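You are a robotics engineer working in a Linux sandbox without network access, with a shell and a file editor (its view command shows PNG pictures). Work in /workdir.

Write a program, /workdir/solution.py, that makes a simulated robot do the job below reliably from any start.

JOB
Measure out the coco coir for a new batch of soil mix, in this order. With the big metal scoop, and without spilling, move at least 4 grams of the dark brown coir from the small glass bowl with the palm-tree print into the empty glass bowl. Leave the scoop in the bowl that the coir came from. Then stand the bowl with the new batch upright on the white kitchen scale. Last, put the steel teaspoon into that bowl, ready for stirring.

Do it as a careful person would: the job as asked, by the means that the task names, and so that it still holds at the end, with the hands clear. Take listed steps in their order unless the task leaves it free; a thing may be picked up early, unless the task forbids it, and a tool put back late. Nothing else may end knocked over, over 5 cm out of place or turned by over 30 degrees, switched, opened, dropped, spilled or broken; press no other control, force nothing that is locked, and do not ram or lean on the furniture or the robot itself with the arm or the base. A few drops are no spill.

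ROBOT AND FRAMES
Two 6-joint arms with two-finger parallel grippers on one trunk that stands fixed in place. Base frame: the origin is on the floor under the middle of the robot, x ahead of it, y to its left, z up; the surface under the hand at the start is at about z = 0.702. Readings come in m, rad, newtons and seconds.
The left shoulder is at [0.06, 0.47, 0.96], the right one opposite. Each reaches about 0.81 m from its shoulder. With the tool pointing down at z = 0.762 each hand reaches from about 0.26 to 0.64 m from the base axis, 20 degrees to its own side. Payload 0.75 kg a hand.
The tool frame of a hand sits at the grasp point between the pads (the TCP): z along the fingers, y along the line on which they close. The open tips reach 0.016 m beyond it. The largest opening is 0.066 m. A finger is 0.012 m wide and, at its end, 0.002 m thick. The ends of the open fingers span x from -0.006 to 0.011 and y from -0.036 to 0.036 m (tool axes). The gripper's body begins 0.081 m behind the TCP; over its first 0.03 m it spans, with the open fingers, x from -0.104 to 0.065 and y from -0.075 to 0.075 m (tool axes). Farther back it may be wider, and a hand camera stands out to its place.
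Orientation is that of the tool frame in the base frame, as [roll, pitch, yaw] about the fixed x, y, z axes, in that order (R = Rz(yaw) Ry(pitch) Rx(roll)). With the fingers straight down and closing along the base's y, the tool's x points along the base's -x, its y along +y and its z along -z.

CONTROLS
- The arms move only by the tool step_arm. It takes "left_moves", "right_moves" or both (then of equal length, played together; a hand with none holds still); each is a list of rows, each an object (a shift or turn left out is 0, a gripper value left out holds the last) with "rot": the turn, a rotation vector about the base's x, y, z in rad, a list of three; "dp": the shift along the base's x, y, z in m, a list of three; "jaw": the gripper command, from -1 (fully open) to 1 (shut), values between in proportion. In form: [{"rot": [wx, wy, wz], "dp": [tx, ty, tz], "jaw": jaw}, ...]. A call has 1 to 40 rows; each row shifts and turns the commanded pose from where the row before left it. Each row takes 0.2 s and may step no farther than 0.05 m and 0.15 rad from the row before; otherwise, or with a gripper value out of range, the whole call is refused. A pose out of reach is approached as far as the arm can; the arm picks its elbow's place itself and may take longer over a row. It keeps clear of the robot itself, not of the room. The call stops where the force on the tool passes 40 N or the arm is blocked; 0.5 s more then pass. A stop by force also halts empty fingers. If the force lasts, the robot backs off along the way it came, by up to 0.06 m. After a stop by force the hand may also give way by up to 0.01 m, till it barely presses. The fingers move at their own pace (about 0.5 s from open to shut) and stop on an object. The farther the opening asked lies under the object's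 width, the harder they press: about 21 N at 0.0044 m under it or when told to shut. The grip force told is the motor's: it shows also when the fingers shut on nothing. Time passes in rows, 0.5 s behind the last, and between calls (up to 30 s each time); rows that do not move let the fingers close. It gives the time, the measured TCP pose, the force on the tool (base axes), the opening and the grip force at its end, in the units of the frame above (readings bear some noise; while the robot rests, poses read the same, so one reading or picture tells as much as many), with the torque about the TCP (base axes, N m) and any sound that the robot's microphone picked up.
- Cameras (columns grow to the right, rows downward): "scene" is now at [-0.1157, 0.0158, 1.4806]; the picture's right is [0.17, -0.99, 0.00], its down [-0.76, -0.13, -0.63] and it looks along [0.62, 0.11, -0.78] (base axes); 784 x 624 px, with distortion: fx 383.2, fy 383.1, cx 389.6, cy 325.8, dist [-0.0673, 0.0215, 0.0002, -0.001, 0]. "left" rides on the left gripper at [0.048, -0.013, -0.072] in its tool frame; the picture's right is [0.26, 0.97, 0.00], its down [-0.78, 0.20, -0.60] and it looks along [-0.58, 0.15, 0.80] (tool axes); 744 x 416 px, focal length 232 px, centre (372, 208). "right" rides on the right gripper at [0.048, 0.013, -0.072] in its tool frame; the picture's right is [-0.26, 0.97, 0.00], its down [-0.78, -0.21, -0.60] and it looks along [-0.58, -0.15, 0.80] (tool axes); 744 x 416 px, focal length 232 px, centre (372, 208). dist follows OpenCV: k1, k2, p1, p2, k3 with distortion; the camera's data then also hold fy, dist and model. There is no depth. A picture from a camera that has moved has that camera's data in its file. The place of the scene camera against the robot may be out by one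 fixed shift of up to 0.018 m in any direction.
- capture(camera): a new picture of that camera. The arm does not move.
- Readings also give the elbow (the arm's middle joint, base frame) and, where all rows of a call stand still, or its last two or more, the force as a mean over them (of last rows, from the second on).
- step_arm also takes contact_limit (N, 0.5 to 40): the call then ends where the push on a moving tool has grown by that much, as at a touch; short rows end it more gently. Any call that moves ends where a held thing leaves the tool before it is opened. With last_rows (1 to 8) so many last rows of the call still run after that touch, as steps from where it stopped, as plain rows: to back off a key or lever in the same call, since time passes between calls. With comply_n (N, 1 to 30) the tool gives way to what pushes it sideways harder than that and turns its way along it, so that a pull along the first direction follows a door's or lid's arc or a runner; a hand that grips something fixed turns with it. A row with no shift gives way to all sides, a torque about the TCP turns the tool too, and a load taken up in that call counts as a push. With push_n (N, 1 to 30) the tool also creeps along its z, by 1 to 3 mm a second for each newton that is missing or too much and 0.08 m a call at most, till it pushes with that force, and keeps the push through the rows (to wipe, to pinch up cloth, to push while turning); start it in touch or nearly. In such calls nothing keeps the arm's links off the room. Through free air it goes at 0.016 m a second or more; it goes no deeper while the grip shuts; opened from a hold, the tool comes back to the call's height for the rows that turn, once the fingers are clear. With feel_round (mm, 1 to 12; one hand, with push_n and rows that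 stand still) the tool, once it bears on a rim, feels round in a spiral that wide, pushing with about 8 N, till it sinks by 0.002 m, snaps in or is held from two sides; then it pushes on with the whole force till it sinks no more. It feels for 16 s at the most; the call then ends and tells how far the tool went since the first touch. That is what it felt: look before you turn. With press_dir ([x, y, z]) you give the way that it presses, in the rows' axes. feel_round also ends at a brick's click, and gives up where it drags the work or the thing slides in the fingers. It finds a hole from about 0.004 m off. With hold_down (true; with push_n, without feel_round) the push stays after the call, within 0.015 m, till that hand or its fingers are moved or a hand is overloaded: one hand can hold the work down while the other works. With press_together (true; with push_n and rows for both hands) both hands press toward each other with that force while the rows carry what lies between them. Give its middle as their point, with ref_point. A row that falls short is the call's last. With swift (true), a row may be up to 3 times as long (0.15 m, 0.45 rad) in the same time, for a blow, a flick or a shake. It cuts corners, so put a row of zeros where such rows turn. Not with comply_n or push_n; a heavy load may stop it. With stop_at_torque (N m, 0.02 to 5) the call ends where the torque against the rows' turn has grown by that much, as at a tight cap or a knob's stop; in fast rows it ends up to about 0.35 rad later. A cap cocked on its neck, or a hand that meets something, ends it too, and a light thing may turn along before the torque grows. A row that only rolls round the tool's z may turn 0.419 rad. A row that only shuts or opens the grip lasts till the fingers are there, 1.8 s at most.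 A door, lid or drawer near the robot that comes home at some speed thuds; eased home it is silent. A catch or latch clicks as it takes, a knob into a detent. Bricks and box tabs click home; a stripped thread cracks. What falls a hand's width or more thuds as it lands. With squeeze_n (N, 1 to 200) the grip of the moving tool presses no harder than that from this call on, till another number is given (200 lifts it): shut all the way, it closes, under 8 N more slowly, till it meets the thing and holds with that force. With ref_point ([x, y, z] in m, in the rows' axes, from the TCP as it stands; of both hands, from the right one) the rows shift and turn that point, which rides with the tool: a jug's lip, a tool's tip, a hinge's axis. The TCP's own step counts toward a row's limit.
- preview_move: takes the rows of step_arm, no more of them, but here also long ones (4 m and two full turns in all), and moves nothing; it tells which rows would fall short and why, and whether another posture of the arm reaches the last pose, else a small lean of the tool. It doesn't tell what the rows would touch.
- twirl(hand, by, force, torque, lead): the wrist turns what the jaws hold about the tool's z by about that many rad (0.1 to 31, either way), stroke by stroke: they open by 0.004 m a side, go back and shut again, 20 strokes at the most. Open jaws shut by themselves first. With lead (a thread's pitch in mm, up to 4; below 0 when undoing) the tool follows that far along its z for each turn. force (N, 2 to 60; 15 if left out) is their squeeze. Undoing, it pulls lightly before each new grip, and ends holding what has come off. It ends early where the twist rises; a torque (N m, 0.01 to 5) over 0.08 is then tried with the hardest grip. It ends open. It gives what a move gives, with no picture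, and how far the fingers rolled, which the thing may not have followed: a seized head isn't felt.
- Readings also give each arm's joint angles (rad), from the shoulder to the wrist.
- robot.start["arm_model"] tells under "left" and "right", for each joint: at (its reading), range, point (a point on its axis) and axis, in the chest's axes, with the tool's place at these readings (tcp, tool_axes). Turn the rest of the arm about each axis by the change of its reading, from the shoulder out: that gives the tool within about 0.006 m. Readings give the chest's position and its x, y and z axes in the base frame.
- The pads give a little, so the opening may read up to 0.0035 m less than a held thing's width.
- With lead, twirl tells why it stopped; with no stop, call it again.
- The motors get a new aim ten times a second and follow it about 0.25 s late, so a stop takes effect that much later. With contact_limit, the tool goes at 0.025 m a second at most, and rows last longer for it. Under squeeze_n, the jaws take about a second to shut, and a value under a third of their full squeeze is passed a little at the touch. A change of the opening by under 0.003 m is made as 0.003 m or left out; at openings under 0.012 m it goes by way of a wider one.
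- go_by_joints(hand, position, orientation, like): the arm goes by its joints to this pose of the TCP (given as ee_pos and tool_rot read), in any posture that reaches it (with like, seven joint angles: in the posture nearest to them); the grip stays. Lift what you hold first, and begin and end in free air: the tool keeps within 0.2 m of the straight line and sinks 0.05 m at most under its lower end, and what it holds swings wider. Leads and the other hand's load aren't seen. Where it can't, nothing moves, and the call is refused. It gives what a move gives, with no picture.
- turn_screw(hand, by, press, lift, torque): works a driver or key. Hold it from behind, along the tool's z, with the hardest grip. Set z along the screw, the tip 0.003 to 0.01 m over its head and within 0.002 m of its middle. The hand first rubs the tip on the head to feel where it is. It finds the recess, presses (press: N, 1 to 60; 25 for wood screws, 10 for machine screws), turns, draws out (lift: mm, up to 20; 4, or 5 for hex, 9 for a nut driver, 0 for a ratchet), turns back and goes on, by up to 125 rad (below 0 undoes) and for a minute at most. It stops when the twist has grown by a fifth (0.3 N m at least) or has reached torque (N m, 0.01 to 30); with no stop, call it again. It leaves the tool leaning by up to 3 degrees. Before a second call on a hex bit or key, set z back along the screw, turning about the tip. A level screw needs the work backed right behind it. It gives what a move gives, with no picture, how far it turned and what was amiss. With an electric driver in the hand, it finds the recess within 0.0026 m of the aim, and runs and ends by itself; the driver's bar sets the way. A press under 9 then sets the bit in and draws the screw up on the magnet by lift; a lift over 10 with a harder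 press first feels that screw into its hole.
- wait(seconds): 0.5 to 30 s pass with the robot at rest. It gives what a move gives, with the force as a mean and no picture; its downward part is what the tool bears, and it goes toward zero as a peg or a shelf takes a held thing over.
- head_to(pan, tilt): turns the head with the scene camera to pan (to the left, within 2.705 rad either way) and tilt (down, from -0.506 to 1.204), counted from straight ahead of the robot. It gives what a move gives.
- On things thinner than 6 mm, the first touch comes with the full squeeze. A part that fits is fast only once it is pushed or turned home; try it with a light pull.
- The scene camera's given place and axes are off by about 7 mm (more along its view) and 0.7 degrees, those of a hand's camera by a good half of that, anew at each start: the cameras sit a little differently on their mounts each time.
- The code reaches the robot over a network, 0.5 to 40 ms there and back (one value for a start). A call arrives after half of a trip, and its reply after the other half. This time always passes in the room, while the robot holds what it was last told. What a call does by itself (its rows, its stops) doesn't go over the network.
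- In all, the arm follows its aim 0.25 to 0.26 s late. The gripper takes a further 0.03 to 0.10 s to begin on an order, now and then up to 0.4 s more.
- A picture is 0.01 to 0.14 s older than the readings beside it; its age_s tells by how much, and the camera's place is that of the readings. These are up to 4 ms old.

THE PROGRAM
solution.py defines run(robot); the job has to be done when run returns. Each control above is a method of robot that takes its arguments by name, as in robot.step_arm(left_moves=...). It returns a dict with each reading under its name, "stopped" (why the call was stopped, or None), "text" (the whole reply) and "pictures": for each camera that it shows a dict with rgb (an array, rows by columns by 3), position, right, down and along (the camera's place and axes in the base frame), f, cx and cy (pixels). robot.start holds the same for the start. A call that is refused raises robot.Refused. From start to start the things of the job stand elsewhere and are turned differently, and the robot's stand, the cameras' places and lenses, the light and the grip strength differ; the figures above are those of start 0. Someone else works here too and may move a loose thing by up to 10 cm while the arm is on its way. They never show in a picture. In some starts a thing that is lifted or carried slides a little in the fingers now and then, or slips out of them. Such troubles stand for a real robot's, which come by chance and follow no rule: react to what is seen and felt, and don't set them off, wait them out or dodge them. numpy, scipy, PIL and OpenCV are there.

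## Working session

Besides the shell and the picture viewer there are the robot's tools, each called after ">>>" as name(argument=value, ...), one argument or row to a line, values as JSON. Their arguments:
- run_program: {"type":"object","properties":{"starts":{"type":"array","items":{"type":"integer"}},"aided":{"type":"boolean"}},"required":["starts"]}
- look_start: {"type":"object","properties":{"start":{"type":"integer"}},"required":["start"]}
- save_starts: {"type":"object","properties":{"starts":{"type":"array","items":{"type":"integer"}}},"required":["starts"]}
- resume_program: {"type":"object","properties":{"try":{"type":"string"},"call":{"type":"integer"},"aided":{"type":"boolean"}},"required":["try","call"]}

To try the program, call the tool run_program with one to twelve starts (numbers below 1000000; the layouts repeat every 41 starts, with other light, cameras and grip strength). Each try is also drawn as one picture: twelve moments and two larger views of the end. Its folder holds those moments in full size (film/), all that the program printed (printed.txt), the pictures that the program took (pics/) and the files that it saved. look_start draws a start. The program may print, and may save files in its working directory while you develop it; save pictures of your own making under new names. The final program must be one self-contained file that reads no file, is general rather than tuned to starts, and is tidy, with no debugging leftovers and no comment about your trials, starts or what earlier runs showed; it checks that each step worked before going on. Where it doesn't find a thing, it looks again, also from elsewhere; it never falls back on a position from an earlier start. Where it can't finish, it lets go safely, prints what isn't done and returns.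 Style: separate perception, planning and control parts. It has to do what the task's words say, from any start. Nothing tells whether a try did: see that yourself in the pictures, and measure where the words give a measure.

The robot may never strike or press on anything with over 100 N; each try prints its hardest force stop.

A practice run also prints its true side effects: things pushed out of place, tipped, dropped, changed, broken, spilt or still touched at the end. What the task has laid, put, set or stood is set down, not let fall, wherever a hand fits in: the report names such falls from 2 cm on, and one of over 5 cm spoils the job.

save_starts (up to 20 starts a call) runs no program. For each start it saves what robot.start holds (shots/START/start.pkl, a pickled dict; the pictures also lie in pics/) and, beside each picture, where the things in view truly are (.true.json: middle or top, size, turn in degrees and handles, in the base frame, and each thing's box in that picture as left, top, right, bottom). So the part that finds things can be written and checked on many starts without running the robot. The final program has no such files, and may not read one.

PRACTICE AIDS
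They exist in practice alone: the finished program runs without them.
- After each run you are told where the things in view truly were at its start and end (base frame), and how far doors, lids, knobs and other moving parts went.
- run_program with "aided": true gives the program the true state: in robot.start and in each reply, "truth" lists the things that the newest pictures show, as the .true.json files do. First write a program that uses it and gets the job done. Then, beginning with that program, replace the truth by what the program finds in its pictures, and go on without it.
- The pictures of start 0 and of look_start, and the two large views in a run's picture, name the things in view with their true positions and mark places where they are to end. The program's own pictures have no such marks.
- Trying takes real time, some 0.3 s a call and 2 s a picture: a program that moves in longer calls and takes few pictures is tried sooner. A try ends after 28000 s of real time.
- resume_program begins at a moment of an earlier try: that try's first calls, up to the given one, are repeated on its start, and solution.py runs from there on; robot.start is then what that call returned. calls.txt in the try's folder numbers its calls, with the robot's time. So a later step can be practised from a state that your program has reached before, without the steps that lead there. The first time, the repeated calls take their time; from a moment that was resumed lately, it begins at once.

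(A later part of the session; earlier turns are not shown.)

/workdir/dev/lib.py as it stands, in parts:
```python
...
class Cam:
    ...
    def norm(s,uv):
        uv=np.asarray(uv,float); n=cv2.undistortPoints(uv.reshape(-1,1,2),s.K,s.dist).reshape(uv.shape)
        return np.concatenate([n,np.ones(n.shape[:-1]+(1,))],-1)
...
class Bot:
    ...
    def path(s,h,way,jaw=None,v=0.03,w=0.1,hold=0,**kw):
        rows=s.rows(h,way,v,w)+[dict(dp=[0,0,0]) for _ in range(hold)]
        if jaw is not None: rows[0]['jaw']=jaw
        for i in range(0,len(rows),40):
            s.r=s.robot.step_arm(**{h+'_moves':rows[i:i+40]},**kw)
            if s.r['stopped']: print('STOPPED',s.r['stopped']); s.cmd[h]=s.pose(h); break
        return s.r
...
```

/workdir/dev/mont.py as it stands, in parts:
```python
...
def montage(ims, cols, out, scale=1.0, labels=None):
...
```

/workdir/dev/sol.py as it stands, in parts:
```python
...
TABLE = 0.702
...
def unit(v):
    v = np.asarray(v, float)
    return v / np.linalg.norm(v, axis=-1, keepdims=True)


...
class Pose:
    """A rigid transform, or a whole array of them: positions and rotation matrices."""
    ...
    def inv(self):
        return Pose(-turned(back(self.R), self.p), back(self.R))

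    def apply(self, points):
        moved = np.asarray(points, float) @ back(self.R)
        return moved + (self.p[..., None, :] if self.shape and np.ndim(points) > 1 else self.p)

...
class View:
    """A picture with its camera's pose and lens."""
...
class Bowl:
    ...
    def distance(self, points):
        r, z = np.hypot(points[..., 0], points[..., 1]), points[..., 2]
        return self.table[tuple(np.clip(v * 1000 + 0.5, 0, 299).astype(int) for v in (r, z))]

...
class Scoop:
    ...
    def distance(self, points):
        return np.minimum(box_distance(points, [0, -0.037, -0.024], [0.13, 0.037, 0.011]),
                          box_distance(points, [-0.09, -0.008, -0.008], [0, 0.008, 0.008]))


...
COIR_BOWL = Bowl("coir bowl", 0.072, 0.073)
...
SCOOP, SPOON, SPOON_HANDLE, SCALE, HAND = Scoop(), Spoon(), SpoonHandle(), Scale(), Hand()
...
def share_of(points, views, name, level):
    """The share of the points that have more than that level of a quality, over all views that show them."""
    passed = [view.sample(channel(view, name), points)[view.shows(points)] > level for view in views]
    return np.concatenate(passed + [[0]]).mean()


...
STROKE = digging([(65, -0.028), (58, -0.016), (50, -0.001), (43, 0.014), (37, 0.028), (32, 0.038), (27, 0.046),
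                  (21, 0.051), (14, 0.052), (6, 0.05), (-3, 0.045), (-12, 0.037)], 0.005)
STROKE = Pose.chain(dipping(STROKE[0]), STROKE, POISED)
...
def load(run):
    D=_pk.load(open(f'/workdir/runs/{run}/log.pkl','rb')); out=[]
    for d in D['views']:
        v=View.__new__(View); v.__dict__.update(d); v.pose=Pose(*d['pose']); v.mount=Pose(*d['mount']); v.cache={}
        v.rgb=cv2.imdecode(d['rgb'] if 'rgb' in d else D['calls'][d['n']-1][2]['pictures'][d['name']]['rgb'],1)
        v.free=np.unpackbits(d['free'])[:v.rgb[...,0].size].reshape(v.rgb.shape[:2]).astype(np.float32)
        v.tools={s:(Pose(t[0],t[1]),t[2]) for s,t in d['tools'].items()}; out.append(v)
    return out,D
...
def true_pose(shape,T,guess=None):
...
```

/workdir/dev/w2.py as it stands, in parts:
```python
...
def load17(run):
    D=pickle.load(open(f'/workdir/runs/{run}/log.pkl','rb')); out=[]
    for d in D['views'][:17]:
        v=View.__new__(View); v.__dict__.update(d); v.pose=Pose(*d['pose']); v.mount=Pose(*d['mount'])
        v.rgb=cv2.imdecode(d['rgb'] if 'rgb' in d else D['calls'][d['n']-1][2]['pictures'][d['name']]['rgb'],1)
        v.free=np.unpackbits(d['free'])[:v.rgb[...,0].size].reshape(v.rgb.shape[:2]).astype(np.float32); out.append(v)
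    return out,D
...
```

```bash
cd /workdir; export OMP_NUM_THREADS=1 OPENBLAS_NUM_THREADS=1; cat > dev/w3.py <<'E'
import sys,glob,pickle; sys.path.insert(0,'/workdir/dev')
from w2 import *
for run in sorted(glob.glob('/workdir/runs/02[12]*')):
    run=run.split('/')[-1]
    try: V,D=load17(run)
    except Exception as e: continue
    T=V[-1].truth; s=run.ljust(12)
    for sh,pose in [(b,true_pose(b,T)) for b in (SCOOP,SPOON,SCALE)]+[(SCOOP,Pose([0.45,-0.5,TABLE+0.02]))]:
        s+=' | '+' '.join(f"{100*share_of(pose.apply(sh.FACE),V,'grey',l):3.0f}" for l in (-0.55,-0.45,-0.35))
    print(s)
E
python3 dev/w3.py; grep -v '^   #' runs/022_start11/out.txt | cut -c1-220 | head -40; grep '^   #' runs/022_start11/out.txt | cut -c1-200 | head -30
```

```text
021_start2   |  98  97  97 |  81  60  56 | 100 100  99 |  19  14  10
021_start3   |  99  98  96 |  96  90  78 | 100  99  99 |   6   4   4
021_start8   |  99  99  99 |  96  94  92 | 100 100 100 |  38  36  35
022_start10  |  97  97  97 |  97  90  77 |  99  99  99 |  62  53  51
022_start11  |  99  99  98 |  98  96  91 | 100 100 100 |  68  63  61
022_start15  |  99  98  98 |  92  83  77 | 100 100 100 |   5   3   2
022_start18  |  99  99  97 |  98  98  88 | 100 100 100 |  17  17  17
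022_start4   |  99  99  99 |  96  93  88 | 100  99  99 |   7   5   5
022_start5   |  99  99  99 |  99  93  81 | 100  99  99 |  36  33  33
022_start8   |  99  99  99 |  97  94  88 | 100 100 100 |  39  37  35
022_start9   |  99  99  99 |  91  80  63 | 100 100  99 |   8   5   5
[0 v0 t0] survey
[54 v17 t89] fill
[54 v17 t89] inspect scoop
[61 v20 t124] take scoop
[61 v20 t124] grasp scoop
   -> right open 0.0166 planned [-12   0   0] ypr[  0   0 180] err [ 2.528 -0.275 -1.325]
[73 v22 t146] move_load
[74 v22 t151] check_hold coir bowl
   held scoop open 0.0166 F [-1. -1.  0.] hold [-14   0  -1] ypr[  1   0 178] ([0.444, -0.144, 0.826], 14)
[91 v26 t203] check_hold batch bowl
   held scoop open 0.0166 F [ -4. -11.   2.] hold [-17  -1  -3] ypr[   1  -30 -179] ([0.315, 0.01, 0.813], 23)
[102 v30 t226] check_hold coir bowl
   TROUBLE 106 no camera can get a view
[106 v31 t238] fill
[106 v31 t238] move_load
[109 v31 t250] check_hold coir bowl
   TROUBLE 113 no camera can get a view
[113 v32 t261] fill
[113 v32 t261] move_load
[116 v32 t273] check_hold coir bowl
   TROUBLE 120 no camera can get a view
[120 v33 t285] fill
[120 v33 t285] move_load
[123 v33 t296] check_hold coir bowl
   TROUBLE 127 no camera can get a view
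[127 v34 t308] fill
[127 v34 t308] move_load
[130 v34 t320] check_hold coir bowl
   TROUBLE 134 no camera can get a view
[134 v35 t331] fill
[134 v35 t331] move_load
[137 v35 t343] check_hold coir bowl
   TROUBLE 141 no camera can get a view
[141 v36 t354] fill
[141 v36 t354] move_load
[144 v36 t366] check_hold coir bowl
   TROUBLE 148 no camera can get a view
[148 v37 t378] fill
[148 v37 t378] move_load
[151 v37 t389] check_hold coir bowl
   #0 find scale v0-16 [324 138 702] ypr[0 0 0] ev 0.60/800 other 0.33/835  2.2s
   #1 find batch bowl v0-16 [372 -52 702] ypr[0 0 0] ev 0.50/786 other 0.07/518  1.7s
   #2 find coir bowl v0-16 [ 462 -222  702] ypr[0 0 0] ev 0.39/953 other 0.33/976  1.6s
   #3 find scoop v0-16 [ 284 -363  726] ypr[-67   0 -11] ev 0.54/852 other 0.24/838  8.0s
   #4 find teaspoon v0-16 [482  48 702] ypr[-89   0   1] ev 0.45/1000 other 0.17/967  3.4s
   #5 locate scoop v17-19 [ 284 -363  727] ypr[-68  -1 -10] ev 0.59/390 other 0.27/390 moved [0 0 1] 1deg 0.6s
   #6 locate scoop v20-21 [ 283 -363  727] ypr[-68   1 -10] ev 0.57/160 other 0.26/136 moved [-1  0  0] 1deg 0.5s
   #7 in_hand scoop v22-25 [ 437 -126  827] ypr[-76  -9   2] ev 0.58/279 other - moved [ 1 -5  0] 2deg 0.4s
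   #8 locate coir bowl v22-25 [ 462 -222  702] ypr[0 0 0] ev 0.36/162 other 0.14/248 moved [1 0 0] 0deg 0.2s
   #9 in_hand scoop v26-29 [302  21 821] ypr[-47  20  -3] ev 0.43/195 other - moved [  2  -2 -17] 30deg 0.4s
   #10 locate batch bowl v26-29 [372 -52 701] ypr[0 0 0] ev 0.54/166 other 0.09/147 moved [-1  0  0] 0deg 0.2s
   #11 in_hand scoop v42-45 [ 370 -171  828] ypr[-30  -6  -2] ev 0.54/250 other - moved [ 0  0 -1] 4deg 0.3s
   #12 locate coir bowl v42-45 [ 461 -222  702] ypr[0 0 0] ev 0.46/112 other 0.13/148 moved [-1  0  0] 0deg 0.1s
```

View /workdir/runs/022_start11/film.png

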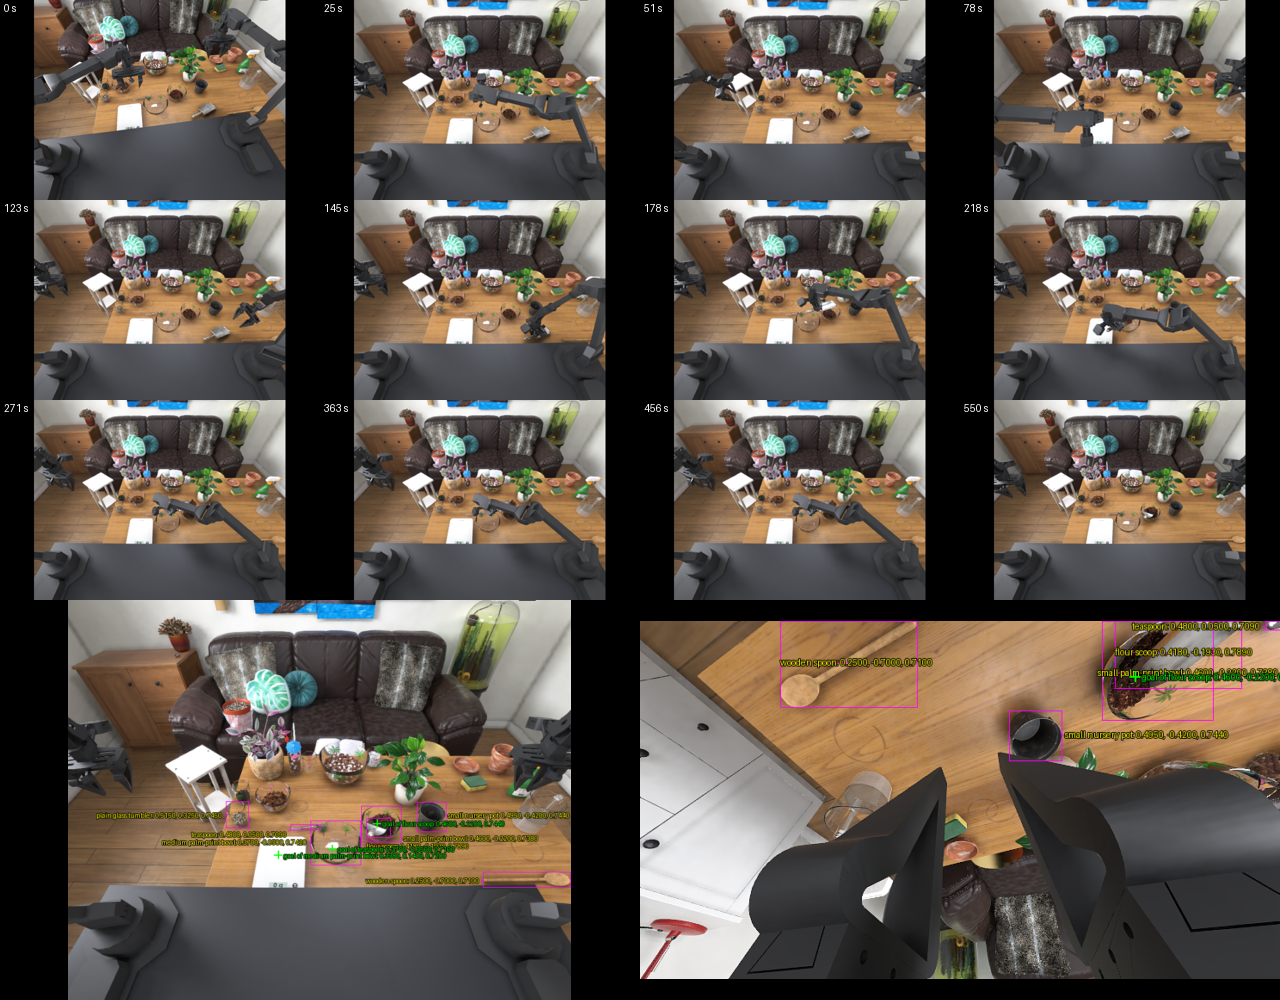

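```bash
cd /workdir; cut -c1-200 runs/022_start5/out.txt | sed -n 1,75p
```

```text
[0 v0 t0] survey
   #0 find scale v0-16 [319 191 702] ypr[0 0 0] ev 0.59/864 other 0.30/892  2.2s
   #1 find batch bowl v0-16 [369   1 701] ypr[0 0 0] ev 0.49/810 other 0.13/866  1.8s
   #2 find coir bowl v0-16 [ 459 -169  702] ypr[0 0 0] ev 0.37/991 other 0.33/914  1.6s
   #3 find scoop v0-16 [ 223 -227  725] ypr[ 56   0 -10] ev 0.60/754 other 0.29/835  8.0s
   #4 find teaspoon v0-16 [577  47 702] ypr[21  0 -2] ev 0.47/1110 other 0.22/1095  3.4s
[54 v17 t90] fill
[54 v17 t90] inspect scoop
   #5 locate scoop v17-19 [ 223 -227  725] ypr[ 56   0 -11] ev 0.62/295 other 0.25/324 moved [0 0 0] 1deg 0.6s
[61 v20 t126] take scoop
[61 v20 t126] grasp scoop
   #6 locate scoop v20-21 [ 224 -229  725] ypr[ 56   0 -11] ev 0.67/126 other 0.53/36 moved [ 1 -1 -1] 0deg 0.4s
   MOVED 70 flour scoop [0.235, -0.21, 0.723] -124.0 -> [0.231, -0.207, 0.724] -123.0 tilt 1
   -> right open 0.0015 planned [ 60 -36  14] ypr[180   0 155] err [-0.313  1.177 -0.516]
[73 v22 t151] release
   MOVED 74 flour scoop [0.288, -0.373, 0.726] -60.0 -> [0.291, -0.37, 0.723] -60.0 tilt 22
   MOVED 75 flour scoop [0.291, -0.37, 0.723] -60.0 -> [0.291, -0.37, 0.723] -60.0 tilt 21
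[75 v22 t153] fill
[75 v22 t153] inspect scoop
   #7 locate scoop v22-24 [ 303 -387  726] ypr[121  -1  11] ev 0.56/362 other 0.29/333 moved [0 0 0] 11deg 0.7s
[83 v25 t164] take scoop
[83 v25 t164] grasp scoop
   #8 locate scoop v25-26 [ 304 -389  726] ypr[120   1  10] ev 0.60/177 other 0.38/124 moved [ 1 -1 -1] 2deg 0.5s
   MOVED 94 flour scoop [0.291, -0.37, 0.723] -60.0 -> [0.292, -0.37, 0.723] -59.0 tilt 22
   -> right open 0.0168 planned [-19   0   0] ypr[  0 -30 180] err [ 2.488 -1.087 -0.093]
[95 v27 t184] move_load
[96 v27 t188] check_hold coir bowl
   #9 in_hand scoop v27-30 [ 435 -265  824] ypr[74 -4 -2] ev 0.60/319 other - moved [ 1  2 -3] 5deg 0.3s
   held scoop open 0.0167 F [-2. -1.  2.] hold [-18  -1   0] ypr[   0  -35 -179] ([0.44, -0.244, 0.824], 12)
   #10 locate coir bowl v27-30 [ 459 -169  701] ypr[0 0 0] ev 0.48/184 other 0.08/223 moved [0 0 0] 0deg 0.2s
   MOVED 112 small palm-print bowl [0.46, -0.17, 0.738] -90.0 -> [0.458, -0.174, 0.738] -95.0 tilt 0
   MOVED 112 medium palm-print bowl [0.37, 0.0, 0.742] -90.0 -> [0.35, 0.048, 0.747] -99.0 tilt 6
[112 v31 t233] check_hold batch bowl
   MOVED 113 medium palm-print bowl [0.35, 0.048, 0.747] -99.0 -> [0.35, 0.046, 0.742] -103.0 tilt 0
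   #11 in_hand scoop v31-34 None ev - other 0.15/305  0.4s
   TROUBLE 122 the scoop isn't seen in the hand
[122 v35 t250] fill
[122 v35 t250] move_load
   MOVED 123 small palm-print bowl [0.458, -0.174, 0.738] -95.0 -> [0.468, -0.19, 0.738] -90.0 tilt 0
[123 v35 t257] check_hold coir bowl
   #12 in_hand scoop v35-38 None ev - other 0.19/320  0.4s
   TROUBLE 133 the scoop isn't seen in the hand
[133 v39 t278] fill
[133 v39 t278] move_load
[134 v39 t279] check_hold coir bowl
   #13 in_hand scoop v39-42 None ev - other 0.21/336  0.4s
   TROUBLE 144 the scoop isn't seen in the hand
[144 v43 t300] fill
[144 v43 t300] move_load
[145 v43 t302] check_hold coir bowl
   #14 in_hand scoop v43-46 None ev - other 0.20/329  0.4s
   TROUBLE 155 the scoop isn't seen in the hand
[155 v47 t323] fill
[155 v47 t323] move_load
[156 v47 t324] check_hold coir bowl
   #15 in_hand scoop v47-50 None ev - other 0.21/325  0.4s
   TROUBLE 166 the scoop isn't seen in the hand
[166 v51 t345] fill
[166 v51 t345] move_load
[167 v51 t346] check_hold coir bowl
   #16 in_hand scoop v51-54 None ev - other 0.21/320  0.4s
   TROUBLE 177 the scoop isn't seen in the hand
[177 v55 t368] fill
[177 v55 t368] move_load
[178 v55 t369] check_hold coir bowl
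   #17 in_hand scoop v55-58 None ev - other 0.20/321  0.4s
   TROUBLE 188 the scoop isn't seen in the hand
[188 v59 t390] fill
[188 v59 t390] move_load
[189 v59 t391] check_hold coir bowl
   #18 in_hand scoop v59-62 None ev - other 0.20/323  0.4s
   TROUBLE 199 the scoop isn't seen in the hand
[199 v63 t412] fill
[199 v63 t412] move_load
[200 v63 t414] check_hold coir bowl
```

View /workdir/runs/022_start5/film.png

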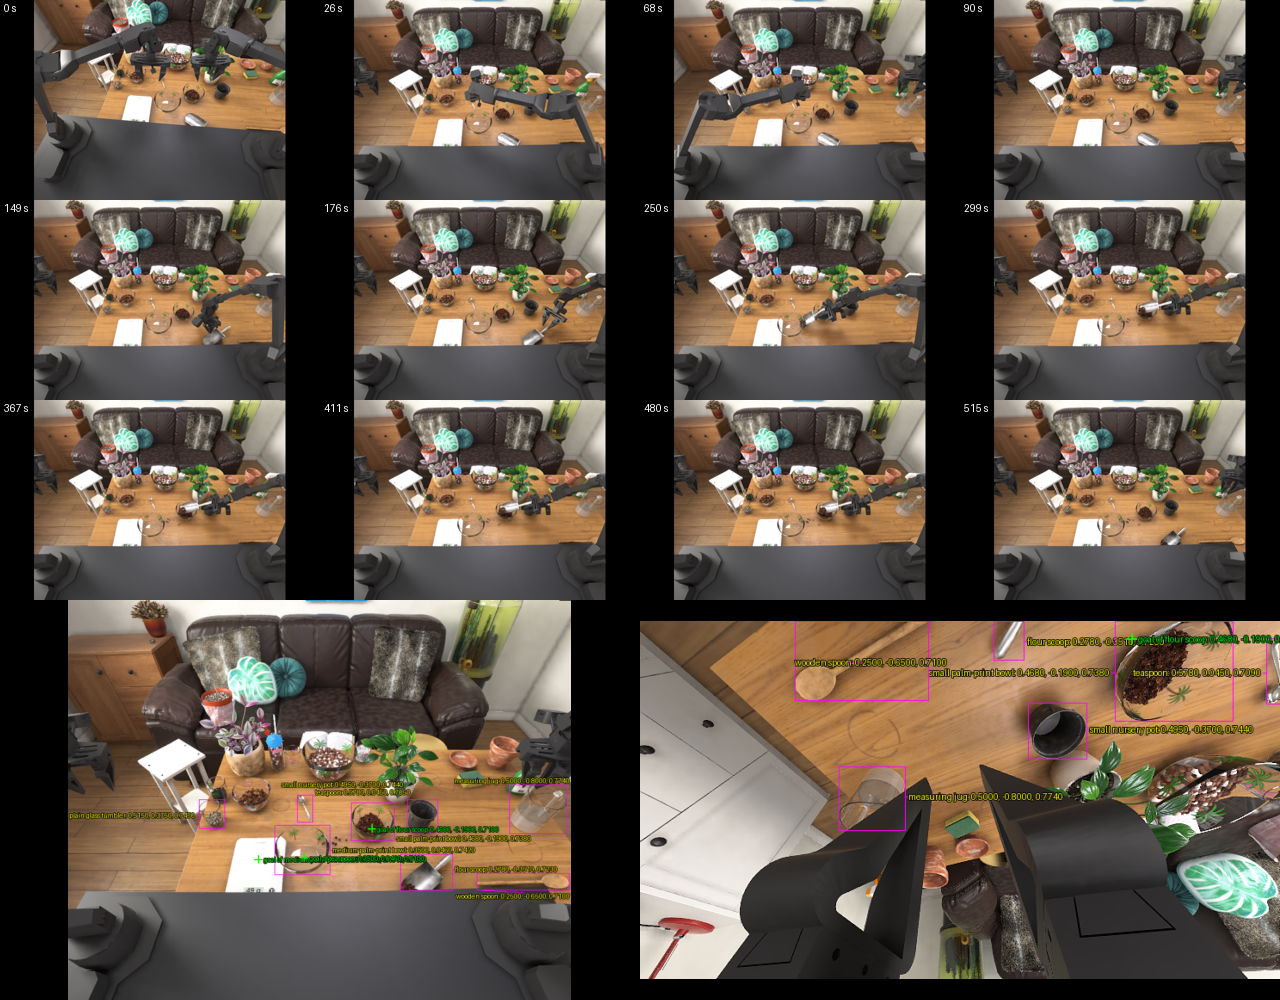

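```bash
cd /workdir; export OMP_NUM_THREADS=1 OPENBLAS_NUM_THREADS=1; cat > dev/w4.py <<'E'
import sys,glob,pickle; sys.path.insert(0,'/workdir/dev')
from sol import *; from mont import montage
def some(run,ids):
    D=pickle.load(open(f'/workdir/runs/{run}/log.pkl','rb')); out=[]
    for k in ids:
        d=D['views'][k]
        v=View.__new__(View); v.__dict__.update(d); v.pose=Pose(*d['pose']); v.mount=Pose(*d['mount'])
        v.rgb=cv2.imdecode(D['calls'][d['n']-1][2]['pictures'][d['name']]['rgb'],1)
        v.free=np.unpackbits(d['free'])[:v.rgb[...,0].size].reshape(v.rgb.shape[:2]).astype(np.float32)
        v.tools={s:(Pose(t[0],t[1]),t[2]) for s,t in d['tools'].items()}; out.append(v)
    return out,D
if __name__=='__main__':
    ids=[int(x) for x in sys.argv[2:]]
    V,D=some(sys.argv[1],ids)
    montage([(v.rgb if v.name!='scene' else v.rgb[100:516,20:764])[...,::-1] for v in V],2,'/workdir/view/a.png',1.0,[f'{k} {v.name} call {v.n}' for k,v in zip(ids,V)])
E
python3 dev/w4.py 022_start5 27 29 31 32 33 34; sed -n 104,114p runs/022_start5/calls.txt | cut -c1-200
```

```text
104 208.4 s wait
105 208.4 s capture
106 208.4 s capture
107 210.1 s step_arm
108 211.1 s wait
109 216.3 s step_arm
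110 224.8 s step_arm
111 226.9 s step_arm
112 233.1 s step_arm
113 237.5 s step_arm
114 238.5 s wait
```

View /workdir/view/a.png

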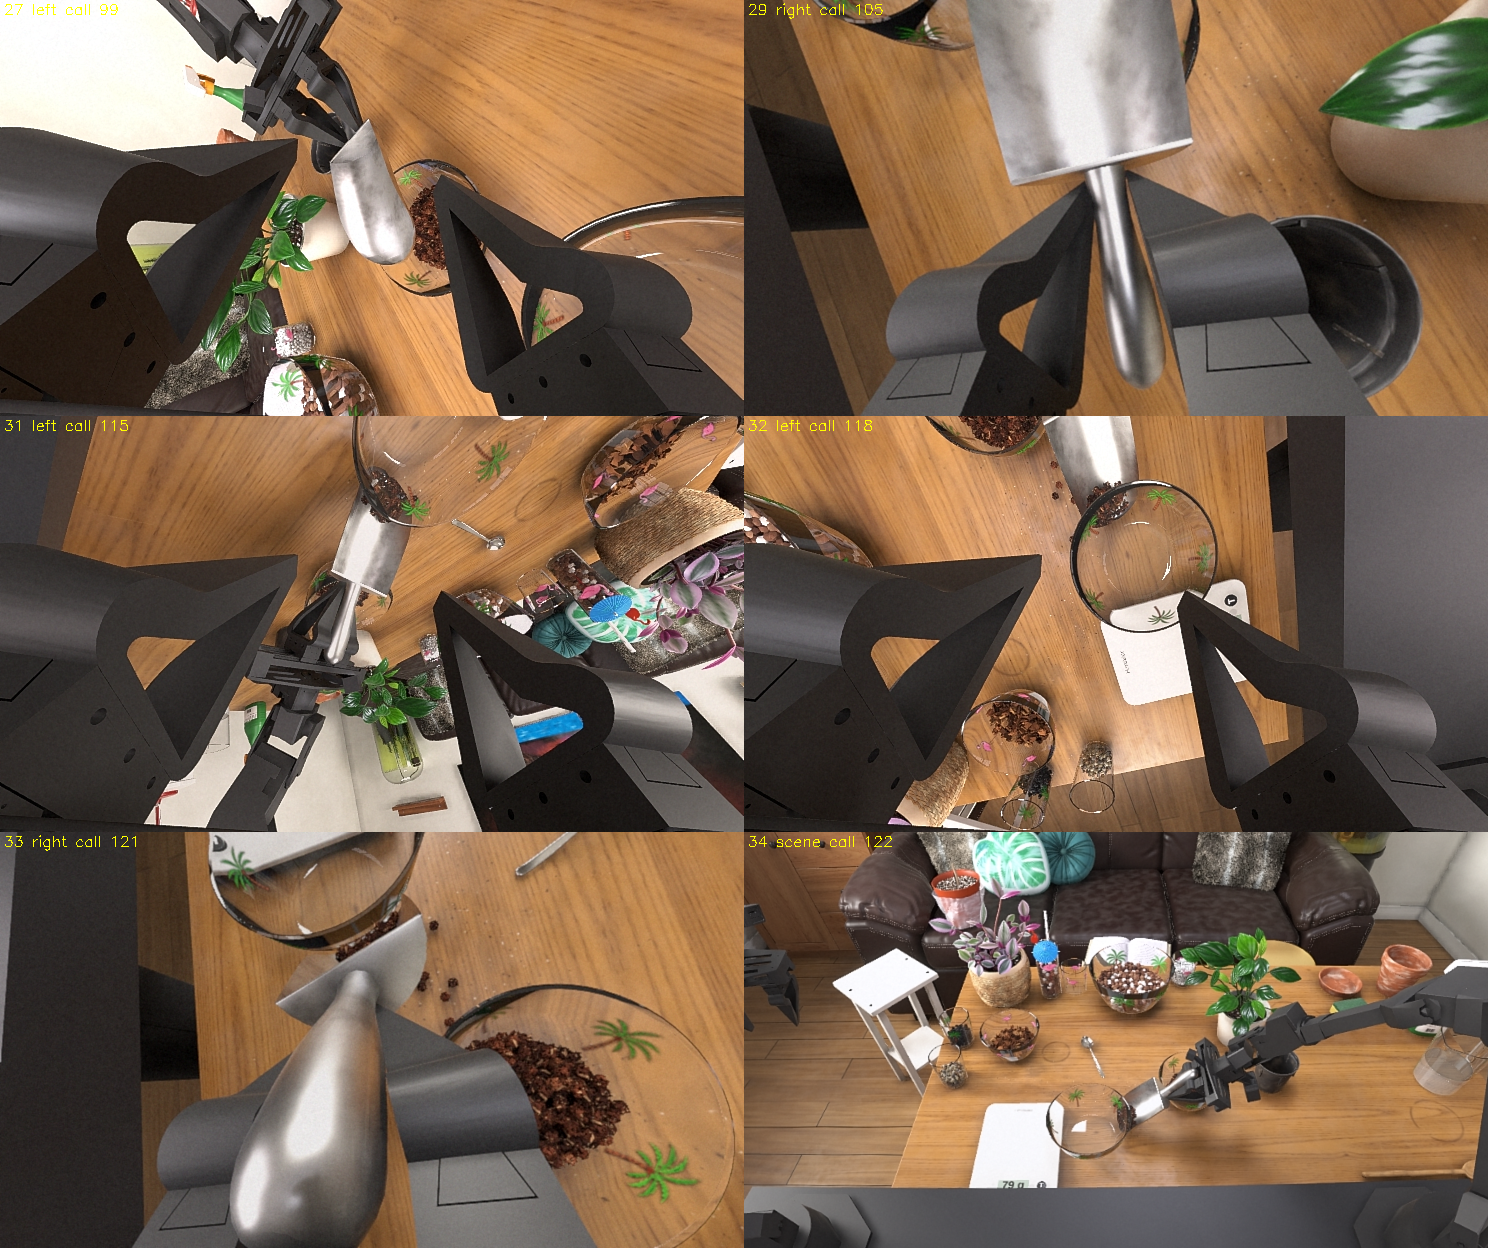

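```bash
cd /workdir; export OMP_NUM_THREADS=1 OPENBLAS_NUM_THREADS=1; cat > dev/w5.py <<'E'
import sys,glob,pickle; sys.path.insert(0,'/workdir/dev')
from sol import *
def show(run,a,b,name='flour scoop',side='right'):
    D=pickle.load(open(f'/workdir/runs/{run}/log.pkl','rb')); last=None
    for k,(n,kw,r) in enumerate(D['calls'],1):
        if not a<=k<=b or f'{side}_ee_pos' not in r: continue
        T=Pose(r[f'{side}_ee_pos'],Rotation.from_euler('xyz',r[f'{side}_tool_rot']).as_matrix())
        t=[x for x in r.get('truth') or [] if x['name']==name]
        s=''
        if t and t[0].get('handles'):
            t=t[0]; c=T.inv().apply(np.array(t['centre'])); h=T.inv().apply(np.array(t['handles'][0])); d=unit(c-h)
            s=f"c {np.round(c*1000)} h {np.round(h*1000)} ang {np.degrees(np.arctan2(d[2],abs(d[0]))):.0f} tilt {t['tilt']} z {t['centre'][2]}"
        rows=len(kw.get(f'{side}_moves',[]))
        if rows: print(k,f"t{r['clock']:.0f}",n,rows,'op',r[f'{side}_opening'],'gf',r[f'{side}_gripper_force'],'F',r[f'{side}_contact_force'],'M',r[f'{side}_ft_torque'],s,r['stopped'] or '',[l for l in r['text'].split('\n') if 'sound' in l or 'hear' in l])
if __name__=='__main__': show(sys.argv[1],int(sys.argv[2]),int(sys.argv[3]))
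E
python3 dev/w5.py 022_start5 92 125; echo;  python3 dev/w5.py 022_start11 70 104; echo; python3 dev/w5.py 022_start4 70 130
```

```text
92 t181 step_arm 2 op 0.025 gf 0.1 F [4.6, -1.5, 4.6] M [0.13, 0.31, 0.15] c [ 40. -13.  30.] h [-14.  -1.  -7.] ang 35 tilt 21 z 0.723  []
93 t182 step_arm 2 op 0.025 gf 0.0 F [10.6, -1.8, -9.0] M [0.16, 0.31, 0.17] c [ 31. -12.  26.] h [-22.  -0. -11.] ang 35 tilt 21 z 0.723  []
94 t183 step_arm 2 op 0.0168 gf 20.9 F [6.2, -0.2, -3.4] M [-0.03, -0.01, 0.03] c [ 31. -11.  26.] h [-22.   1. -11.] ang 35 tilt 22 z 0.723  []
95 t184 step_arm 3 op 0.0168 gf 21.1 F [8.9, -0.6, -11.5] M [-0.25, -0.39, -0.11] c [ 30. -12.  26.] h [-22.   1. -12.] ang 35 tilt 21 z 0.751  []
96 t188 step_arm 13 op 0.0167 gf 20.6 F [-9.9, -4.1, 4.3] M [0.16, 0.18, 0.25] c [ 32. -18.  32.] h [-18.  -6.  -8.] ang 39 tilt 12 z 0.824  []
107 t210 step_arm 3 op 0.0167 gf 21.3 F [1.1, 1.5, 4.1] M [-0.41, -0.1, -0.14] c [ 31. -18.  33.] h [-18.  -7.  -8.] ang 40 tilt 16 z 0.83  []
109 t216 step_arm 23 op 0.0167 gf 20.7 F [2.9, 2.0, 3.9] M [-0.21, 0.37, -0.04] c [29. -1. 23.] h [-21.   4. -20.] ang 41 tilt 65 z 0.85  []
110 t225 step_arm 40 op 0.0166 gf 20.8 F [10.0, 3.9, -7.8] M [-0.35, -0.17, -0.19] c [ 26. -16.  40.] h [ -3.  -7. -18.] ang 63 tilt 25 z 0.8  []
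111 t227 step_arm 8 op 0.0166 gf 21.5 F [11.4, 1.5, -10.0] M [0.31, 0.14, 0.15] c [ 24. -18.  42.] h [ -1.  -9. -18.] ang 67 tilt 21 z 0.821  []
112 t233 step_arm 28 op 0.0109 gf 21.1 F [-7.8, -11.6, 3.4] M [-0.39, 0.15, 0.44] c [ 19. -18.  45.] h [ 20. -12. -20.] ang 90 tilt 41 z 0.809  []
123 t257 step_arm 28 op 0.0103 gf 21.4 F [-11.4, 0.3, 3.0] M [-0.35, -0.14, -0.28] c [ 44. -30.  42.] h [ 29. -14. -20.] ang 76 tilt 25 z 0.836  []

70 t142 step_arm 2 op 0.025 gf 0.0 F [-2.5, -0.7, 4.4] M [0.14, -0.33, 0.04] c [44. -3.  2.] h [-22.  -2.   0.] ang 2 tilt 0 z 0.723  []
71 t143 step_arm 2 op 0.025 gf 0.0 F [5.6, 4.2, 3.4] M [-0.11, 0.39, -0.12] c [35. -2.  3.] h [-30.  -1.   0.] ang 2 tilt 0 z 0.723  []
72 t144 step_arm 2 op 0.0166 gf 20.8 F [5.6, 4.8, 5.8] M [-0.3, 0.3, 0.11] c [35. -2.  2.] h [-30.  -2.   0.] ang 2 tilt 0 z 0.723  []
73 t146 step_arm 3 op 0.0166 gf 21.3 F [8.6, 6.1, -11.9] M [0.16, -0.36, 0.03] c [36. -2.  3.] h [-29.  -1.   1.] ang 2 tilt 0 z 0.752  []
74 t151 step_arm 20 op 0.0166 gf 21.1 F [-3.0, -1.7, 2.3] M [-0.22, 0.24, -0.05] c [36. -2.  2.] h [-30.  -2.  -0.] ang 2 tilt 15 z 0.83  []
86 t179 step_arm 1 op 0.0166 gf 21.0 F [-16.3, -19.5, -0.1] M [0.28, -0.34, 0.05] c [36. -2.  3.] h [-29.  -1.  -1.] ang 4 tilt 13 z 0.828  []
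88 t186 step_arm 23 op 0.0166 gf 21.3 F [4.4, 0.9, 3.7] M [0.07, 0.15, 0.4] c [36.  1.  6.] h [-29.   1.   2.] ang 4 tilt 66 z 0.842  []
89 t194 step_arm 40 op 0.0166 gf 21.4 F [-16.4, -15.6, -0.8] M [0.38, -0.22, -0.01] c [35. -2. 13.] h [-24.  -1. -13.] ang 24 tilt 21 z 0.796  []
90 t196 step_arm 8 op 0.0166 gf 20.6 F [-12.5, -13.0, -2.8] M [-0.15, 0.05, 0.03] c [35. -2. 16.] h [-21.  -1. -19.] ang 32 tilt 21 z 0.815  []
91 t203 step_arm 29 op 0.0166 gf 20.7 F [-11.3, -29.2, -1.2] M [0.4, -0.22, 0.13] c [35. -1. 17.] h [-19.  -1. -20.] ang 34 tilt 23 z 0.813  []
102 t226 step_arm 32 op 0.0166 gf 21.1 F [-19.9, -30.1, 1.8] M [0.26, -0.23, 0.24] c [35. -1. 16.] h [-19.  -1. -21.] ang 34 tilt 13 z 0.831  []

70 t137 step_arm 2 op 0.025 gf 0.1 F [-3.8, -6.9, 4.9] M [0.26, -0.13, -0.12] c [40. -3. 19.] h [-19.   2.  -8.] ang 24 tilt 0 z 0.723  []
71 t138 step_arm 2 op 0.025 gf 0.1 F [8.6, 15.5, -8.3] M [-0.24, 0.25, -0.14] c [31. -3. 15.] h [-28.   3. -12.] ang 25 tilt 0 z 0.723  []
72 t139 step_arm 2 op 0.0165 gf 30.9 F [3.6, 7.6, -1.6] M [0.13, -0.16, 0.01] c [31. -3. 15.] h [-29.   4. -12.] ang 24 tilt 0 z 0.723  []
73 t140 step_arm 3 op 0.0165 gf 31.0 F [8.6, 13.6, -11.6] M [0.41, -0.17, -0.05] c [31. -2. 16.] h [-29.   4. -12.] ang 24 tilt 0 z 0.749  []
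74 t150 step_arm 40 op 0.0165 gf 31.1 F [15.8, 4.6, -0.8] M [-0.13, 0.28, 0.29] c [34. -3. 14.] h [-26.   2. -12.] ang 24 tilt 17 z 0.965  []
75 t152 step_arm 7 op 0.0165 gf 31.0 F [-12.9, -4.9, 3.6] M [-0.11, 0.3, 0.21] c [33. -3. 15.] h [-27.   2. -12.] ang 24 tilt 18 z 0.828  []
86 t170 step_arm 2 op 0.0165 gf 30.9 F [15.2, 3.7, -8.2] M [-0.01, 0.23, 0.23] c [32. -3. 15.] h [-27.   1. -12.] ang 25 tilt 17 z 0.825  []
88 t176 step_arm 23 op 0.0165 gf 30.8 F [2.8, 3.7, 4.3] M [-0.28, 0.18, -0.16] c [35. -4. 15.] h [-24.   0. -12.] ang 24 tilt 64 z 0.848  []
89 t185 step_arm 40 op 0.0165 gf 30.8 F [15.5, 6.0, -7.5] M [-0.15, 0.32, 0.21] c [33. -3. 15.] h [-26.   1. -12.] ang 25 tilt 12 z 0.806  []
90 t187 step_arm 8 op 0.0165 gf 31.1 F [10.4, 3.9, -9.9] M [-0.13, -0.29, -0.25] c [32. -3. 15.] h [-27.   1. -14.] ang 26 tilt 16 z 0.827  []
91 t194 step_arm 29 op 0.0166 gf 31.0 F [-12.2, -11.0, 3.2] M [-0.04, 0.32, 0.16] c [34. -3. 15.] h [-25.   2. -12.] ang 25 tilt 16 z 0.829  []
102 t211 step_arm 1 op 0.0166 gf 31.2 F [15.3, 12.3, -8.3] M [-0.06, 0.31, 0.15] c [34. -3. 15.] h [-25.   2. -14.] ang 25 tilt 15 z 0.824  []
104 t220 step_arm 40 op 0.0165 gf 31.2 F [1.0, -0.9, 3.9] M [0.16, 0.3, 0.17] c [36. -2. 12.] h [-23.   3. -15.] ang 24 tilt 78 z 0.852  []
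105 t223 step_arm 10 op 0.0165 gf 30.1 F [1.9, 3.9, 3.5] M [0.02, 0.39, 0.21] c [36. -1. 13.] h [-24.   3. -14.] ang 25 tilt 97 z 0.853  []
107 t230 step_arm 26 op 0.0165 gf 31.0 F [15.0, 13.2, -7.2] M [-0.22, 0.24, 0.28] c [34. -2. 15.] h [-26.   2. -12.] ang 25 tilt 14 z 0.825  []
108 t236 step_arm 29 op 0.0165 gf 30.9 F [-13.8, -2.2, 1.3] M [-0.08, -0.23, -0.27] c [32. -3. 15.] h [-27.   2. -13.] ang 26 tilt 14 z 0.836  []
114 t246 step_arm 1 op 0.0165 gf 31.3 F [-7.6, -0.9, 0.5] M [-0.08, -0.13, -0.21] c [32. -3. 15.] h [-27.   1. -13.] ang 26 tilt 14 z 0.836  []
125 t271 step_arm 1 op 0.0165 gf 31.2 F [-13.6, -2.1, 1.3] M [-0.09, -0.26, -0.2] c [32. -3. 15.] h [-27.   2. -13.] ang 26 tilt 15 z 0.835  []
127 t277 step_arm 23 op 0.0165 gf 30.9 F [3.2, 2.3, 4.2] M [-0.25, 0.18, -0.13] c [35. -5. 16.] h [-24.   1. -12.] ang 25 tilt 66 z 0.848  []
128 t285 step_arm 40 op 0.0164 gf 30.9 F [10.4, 5.8, -9.0] M [-0.13, -0.3, 0.0] c [34. -3. 15.] h [-26.   2. -13.] ang 25 tilt 12 z 0.804  []
129 t288 step_arm 9 op 0.0164 gf 30.8 F [10.6, 3.7, -9.8] M [-0.09, -0.31, -0.22] c [32. -3. 16.] h [-27.   1. -13.] ang 26 tilt 15 z 0.826  []
130 t294 step_arm 29 op 0.0164 gf 31.0 F [-12.2, -11.3, 3.8] M [0.0, 0.3, 0.16] c [34. -3. 15.] h [-25.   2. -13.] ang 26 tilt 15 z 0.828  []
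```

```bash
cd /workdir; export OMP_NUM_THREADS=1 OPENBLAS_NUM_THREADS=1; cat > dev/w6.py <<'E'
import sys,glob,pickle; sys.path.insert(0,'/workdir/dev')
from sol import *
for run in sorted(glob.glob('/workdir/runs/0*')):
    if not any(run.split('/')[-1].startswith(p) for p in sys.argv[1:]): continue
    try: D=pickle.load(open(f'{run}/log.pkl','rb'))
    except Exception: continue
    s=''; last=None; gf=[]; side='right'; bowl=None
    for k,(n,kw,r) in enumerate(D['calls'],1):
        if 'right_moves' not in kw: continue
        tt={x['name']:x for x in r.get('truth') or []}
        t=tt.get('flour scoop')
        if not(r['right_gripper_force']>10 and r['right_opening']>0.008 and t and t.get('handles')): last=None; continue
        gf.append(r['right_gripper_force'])
        T=Pose(r[f'{side}_ee_pos'],Rotation.from_euler('xyz',r[f'{side}_tool_rot']).as_matrix())
        c=T.inv().apply(np.array(t['centre'])); h=T.inv().apply(np.array(t['handles'][0])); d=unit(c-h); a=np.degrees(np.arctan2(d[2],abs(d[0])))
        b=np.array(tt['small palm-print bowl']['centre']) if 'small palm-print bowl' in tt else bowl
        if last is None: s+=f' [{a:.0f}]'
        elif last[1]>58 and last[1]<72 and t['tilt']<40 and t['centre'][2]<0.815: s+=f" stroke@{k}:{a-last[0]:+.0f}(bowl {np.linalg.norm(b-bowl)*1000:.0f})"
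        elif abs(a-last[0])>4: s+=f' @{k}:{a-last[0]:+.0f}'
        last=(a,t['tilt']); bowl=b
    if gf: print(run.split('/')[-1],f'gf {np.median(gf):.0f}',s[:250])
E
python3 dev/w6.py 01 02
```

```text
010_start8 gf 31  [33]
011_start8 gf 31  [33]
012_start8 gf 31  [33]
013_start0 gf 21  [-29] @73:+4 [12] @97:+9 @98:+4 @112:-7 @113:+11 @121:+4 @128:-8 @154:+7 @169:-5 @196:-12
013_start8 gf 31  [32] stroke@88:+0(bowl 0) stroke@124:-0(bowl 0)
014_start0 gf 21  [-29] @73:+4 [12] @95:+10 @98:-11 [13] [12] [13] @133:+8 @136:-11 [12] @145:+15 @148:-15 [13] @156:+18 @159:-21 [23] @167:+8 @170:-8 [22] [2] @195:+18 @198:-15 [2] [12] [-26]
015_start16 gf 33  [-27] @73:+9 @74:-4 [25] stroke@113:+8(bowl 0) @122:+5 stroke@156:-3(bowl 5) @195:-4
015_start22 gf 33  [15] stroke@89:+2(bowl 0) stroke@130:-0(bowl 0) stroke@173:+0(bowl 0)
015_start34 gf 33  [-27] @74:+4
015_start7 gf 33  [14] stroke@92:+19(bowl 0) @93:+11
016_start22 gf 33  [15] stroke@89:+2(bowl 0) @124:+4
017_start1 gf 34  [11]
017_start22 gf 33  [5] stroke@91:+2(bowl 1) @111:+6 stroke@137:-2(bowl 1) @182:-10
017_start29 gf 33  [36] @99:+5 stroke@113:+10(bowl 9) @156:-6 @161:+5 @206:-5
017_start34 gf 33  [5] stroke@111:-3(bowl 0)
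017_start40 gf 23  [24] @100:+14 [19] stroke@138:+3(bowl 0) @143:+6 @159:+7 @181:-7 stroke@182:-5(bowl 3) @187:+17 @225:-25
017_start7 gf 33  [15] stroke@90:+11(bowl 0) @91:+8 @135:-8 @176:-10
018_start0 gf 21  [14] stroke@119:+1(bowl 1)
018_start2 gf 27  [11] stroke@94:+9(bowl 0)
018_start3 gf 33  [2] stroke@112:+14(bowl 0) @127:+4 @148:+5 stroke@172:+10(bowl 0) @199:+6
018_start4 gf 31  [14] stroke@96:+2(bowl 1) stroke@144:+2(bowl 3) @187:-6
018_start5 gf 21  [12] @105:+10 stroke@139:+6(bowl 2)
018_start6 gf 33  [4] stroke@94:+11(bowl 7)
019_start6 gf 33  [4] @105:+5
020_start2 gf 27  [12] @73:+9
020_start6 gf 33  [5]
021_start2 gf 27  [23] stroke@89:+12(bowl 0) [12] stroke@153:-1(bowl 0) @154:+6
021_start3 gf 33  [3] @74:-5 stroke@89:-0(bowl 0) stroke@128:-1(bowl 0) stroke@169:-3(bowl 0)
021_start8 gf 31  [12] @73:+6 stroke@89:-0(bowl 0) @91:+6 @104:-32 @107:+28 @108:+13 @141:-9 @152:-24
022_start10 gf 33  [30] @129:+7 stroke@130:-4(bowl 2) @145:+7 @148:-8 @168:+5
022_start11 gf 21  [2] stroke@89:+20(bowl 0) @90:+8
022_start18 gf 21  [14] @73:+14 [23] @121:+4 @122:+11 stroke@147:-0(bowl 0) @187:+6
022_start4 gf 31  [24] stroke@89:+1(bowl 0) stroke@128:-0(bowl 0) @166:-4
022_start5 gf 21  [35] stroke@110:+22(bowl 0) @111:+4 @112:+23 @123:-14 @244:-6 @245:-17
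022_start8 gf 31  [33] @73:+9 stroke@88:-2(bowl 0) stroke@127:-2(bowl 1)
022_start9 gf 28  [12] stroke@89:-1(bowl 0)
```

```bash
cd /workdir; cat dev/x1.py; python3 - <<'E'
import pickle
D=pickle.load(open('/workdir/runs/022_start11/log.pkl','rb'))
r=D['calls'][88][2]
for t in r['truth']:
    if 'coir' in t['name'] or 'scoop' in t['name'] or 'small palm' in t['name']: print(t)
print([t['name'] for t in r['truth']]); print(r['text'])
E
export OMP_NUM_THREADS=1; cd dev; python3 -c "
from sol import *
for k in range(STROKE.shape[0]):
    T=STROKE[k]; print(k, np.round(np.degrees(np.arcsin(-T.R[2,0]))), 'tip',np.round(T.apply(SCOOP.TIP)*1000),'grip',np.round(T.apply([-0.015,0,0])*1000), 'gap front',round(COIR_BOWL.distance(T.apply(SCOOP.hull[SCOOP.hull[:,0]>0.09])).min()*1000,1),'rear',round(COIR_BOWL.distance(T.apply(SCOOP.hull[SCOOP.hull[:,0]<=0.09])).min()*1000,1))
"
```

```text
def _ml(self):
    w=self.right
    stroke=self.line_up(w,COIR_BOWL,partial(self.poise,w.plan.strokes))
    B=self.poses[COIR_BOWL]; T=self.rig.robot.truth; off=B.p-np.r_[T[NAMES[COIR_BOWL]]['centre'][:2],TABLE]; Rh=rot_z(bearing(stroke[0].R[:,0]))
    for k in range(stroke.shape[0]):
        w.carry(stroke[k],0.005 if k>4 else 0.01,0.04 if k>4 else 0.07)
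        t=T[NAMES[SCOOP]]; b=T[NAMES[COIR_BOWL]]; c=np.array(t['centre'])+off; d=unit(np.array(t['centre'])-t['handles'][0])
        now=self.poses[SCOOP]; pit=lambda R:np.degrees(-np.arcsin(R[2,0]))
        P(k,'plan pitch',round(pit(stroke[k].R)),'tip',np.round((stroke[k].apply(SCOOP.TIP)-B.p)@Rh*1000),'| read-plan tip',np.round((now.apply(SCOOP.TIP)-stroke[k].apply(SCOOP.TIP))@Rh*1000),'pitch',round(pit(now.R)-pit(stroke[k].R),1),
          '| true-read mid',np.round((c-now.apply(SCOOP.MIDDLE))@Rh*1000),'pitch',round(np.degrees(-np.arcsin(d[2]))-pit(now.R),1),'| bowl',np.round((np.array(b['centre'])+off-B.p)@Rh*1000),b['tilt'],'F',np.round(w.arm.read('contact_force')@Rh))
    raise EndOfLog
Job.move_load=_ml
_run1=run
def run(robot):
    try: _run1(robot)
    except EndOfLog: pass
{'name': 'flour scoop', 'centre': [0.446, -0.156, 0.796], 'size': [0.219, 0.075, 0.041], 'yaw': 105.0, 'tilt': 21, 'foot_top_z': [0.736, 0.857], 'handles': [[0.429, -0.099, 0.822]]}
{'name': 'small palm-print bowl', 'centre': [0.46, -0.22, 0.738], 'size': [0.144, 0.144, 0.073], 'yaw': -90.0, 'tilt': 0, 'foot_top_z': [0.702, 0.775]}
['flour scoop', 'small palm-print bowl', 'medium palm-print bowl', 'kitchen scale pan', 'teaspoon', 'kitchen scale tare button', 'kitchen scale', 'small nursery pot', 'potted climbing plant', 'big palm-print bowl', 'small flamingo bowl', 'plain glass tumbler', 'paper cocktail parasol', 'flamingo tumbler']
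clock: 194.2
left_ee_pos: [0.3218, 0.5132, 1.0732]
left_tool_rot: [3.121, 0.079, -3.012]
left_contact_force: [3.0, 0.3, -0.4]
left_ft_torque: [0.1, -0.01, -0.02]
left_opening: 0.0659
left_gripper_force: 0.0
left_joint angles: [-0.148, -0.361, 0.0, 1.895, -0.021, 1.529, -0.021]
left_elbow: [0.0098, 0.463, 1.262]
right_ee_pos: [0.4345, -0.1226, 0.8089]
right_tool_rot: [3.108, -0.007, -1.271]
right_contact_force: [-16.4, -15.6, -0.8]
right_ft_torque: [0.38, -0.22, -0.01]
right_opening: 0.0166
right_gripper_force: 21.4
right_joint angles: [0.745, 0.749, 0.0, 1.274, 0.009, 1.154, -1.131]
right_elbow: [0.242, -0.3022, 1.1389]
right joints allow a turn about the tool's z of: [4.189, -1.92]
chest position: [-0.0, 0.0, 0.96]
chest axes: [[1.0, 0.0, 0.0], [0.0, 1.0, 0.0], [0.0, 0.0, 1.0]]
head pan, tilt: [0.0, 0.848]
0 -10.0 tip [ 28.   0. 132.] grip [-119.    0.  125.] gap front 69.8 rear 36.3
1 9.0 tip [ 17.   0. 111.] grip [-124.    0.  152.] gap front 60.1 rear 45.5
2 28.0 tip [ 3.  0. 92.] grip [-117.    0.  176.] gap front 48.1 rear 45.2
3 46.0 tip [-12.   0.  75.] grip [-99.   0. 194.] gap front 38.2 rear 38.4
4 65.0 tip [-28.   0.  62.] grip [-72.   0. 202.] gap front 28.3 rear 31.6
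5 65.0 tip [-28.   0.  37.] grip [-72.   0. 177.] gap front 19.0 rear 17.0
6 65.0 tip [-28.   0.  12.] grip [-72.   0. 152.] gap front 6.0 rear 7.1
7 58.0 tip [-16.   0.  10.] grip [-77.   0. 144.] gap front 4.0 rear 7.1
8 50.0 tip [-1.  0.  8.] grip [-80.   0. 132.] gap front 2.0 rear 6.3
9 43.0 tip [14.  0. 11.] grip [-80.   0. 124.] gap front 5.0 rear 7.1
10 37.0 tip [28.  0. 12.] grip [-77.   0. 115.] gap front 6.0 rear 5.8
11 32.0 tip [38.  0. 18.] grip [-76.   0. 112.] gap front 9.8 rear 6.4
12 27.0 tip [46.  0. 26.] grip [-75.   0. 109.] gap front 7.6 rear 7.2
13 21.0 tip [51.  0. 39.] grip [-78.   0. 109.] gap front 8.5 rear 7.2
14 14.0 tip [52.  0. 54.] grip [-85.   0. 108.] gap front 13.2 rear 8.1
15 6.0 tip [50.  0. 73.] grip [-93.   0. 108.] gap front 18.2 rear 9.0
16 -3.0 tip [45.  0. 99.] grip [-102.    0.  110.] gap front 35.4 rear 16.0
17 -12.0 tip [ 37.   0. 132.] grip [-110.    0.  121.] gap front 67.1 rear 31.8
18 -10.0 tip [ 28.   0. 132.] grip [-119.    0.  125.] gap front 69.8 rear 36.3
```

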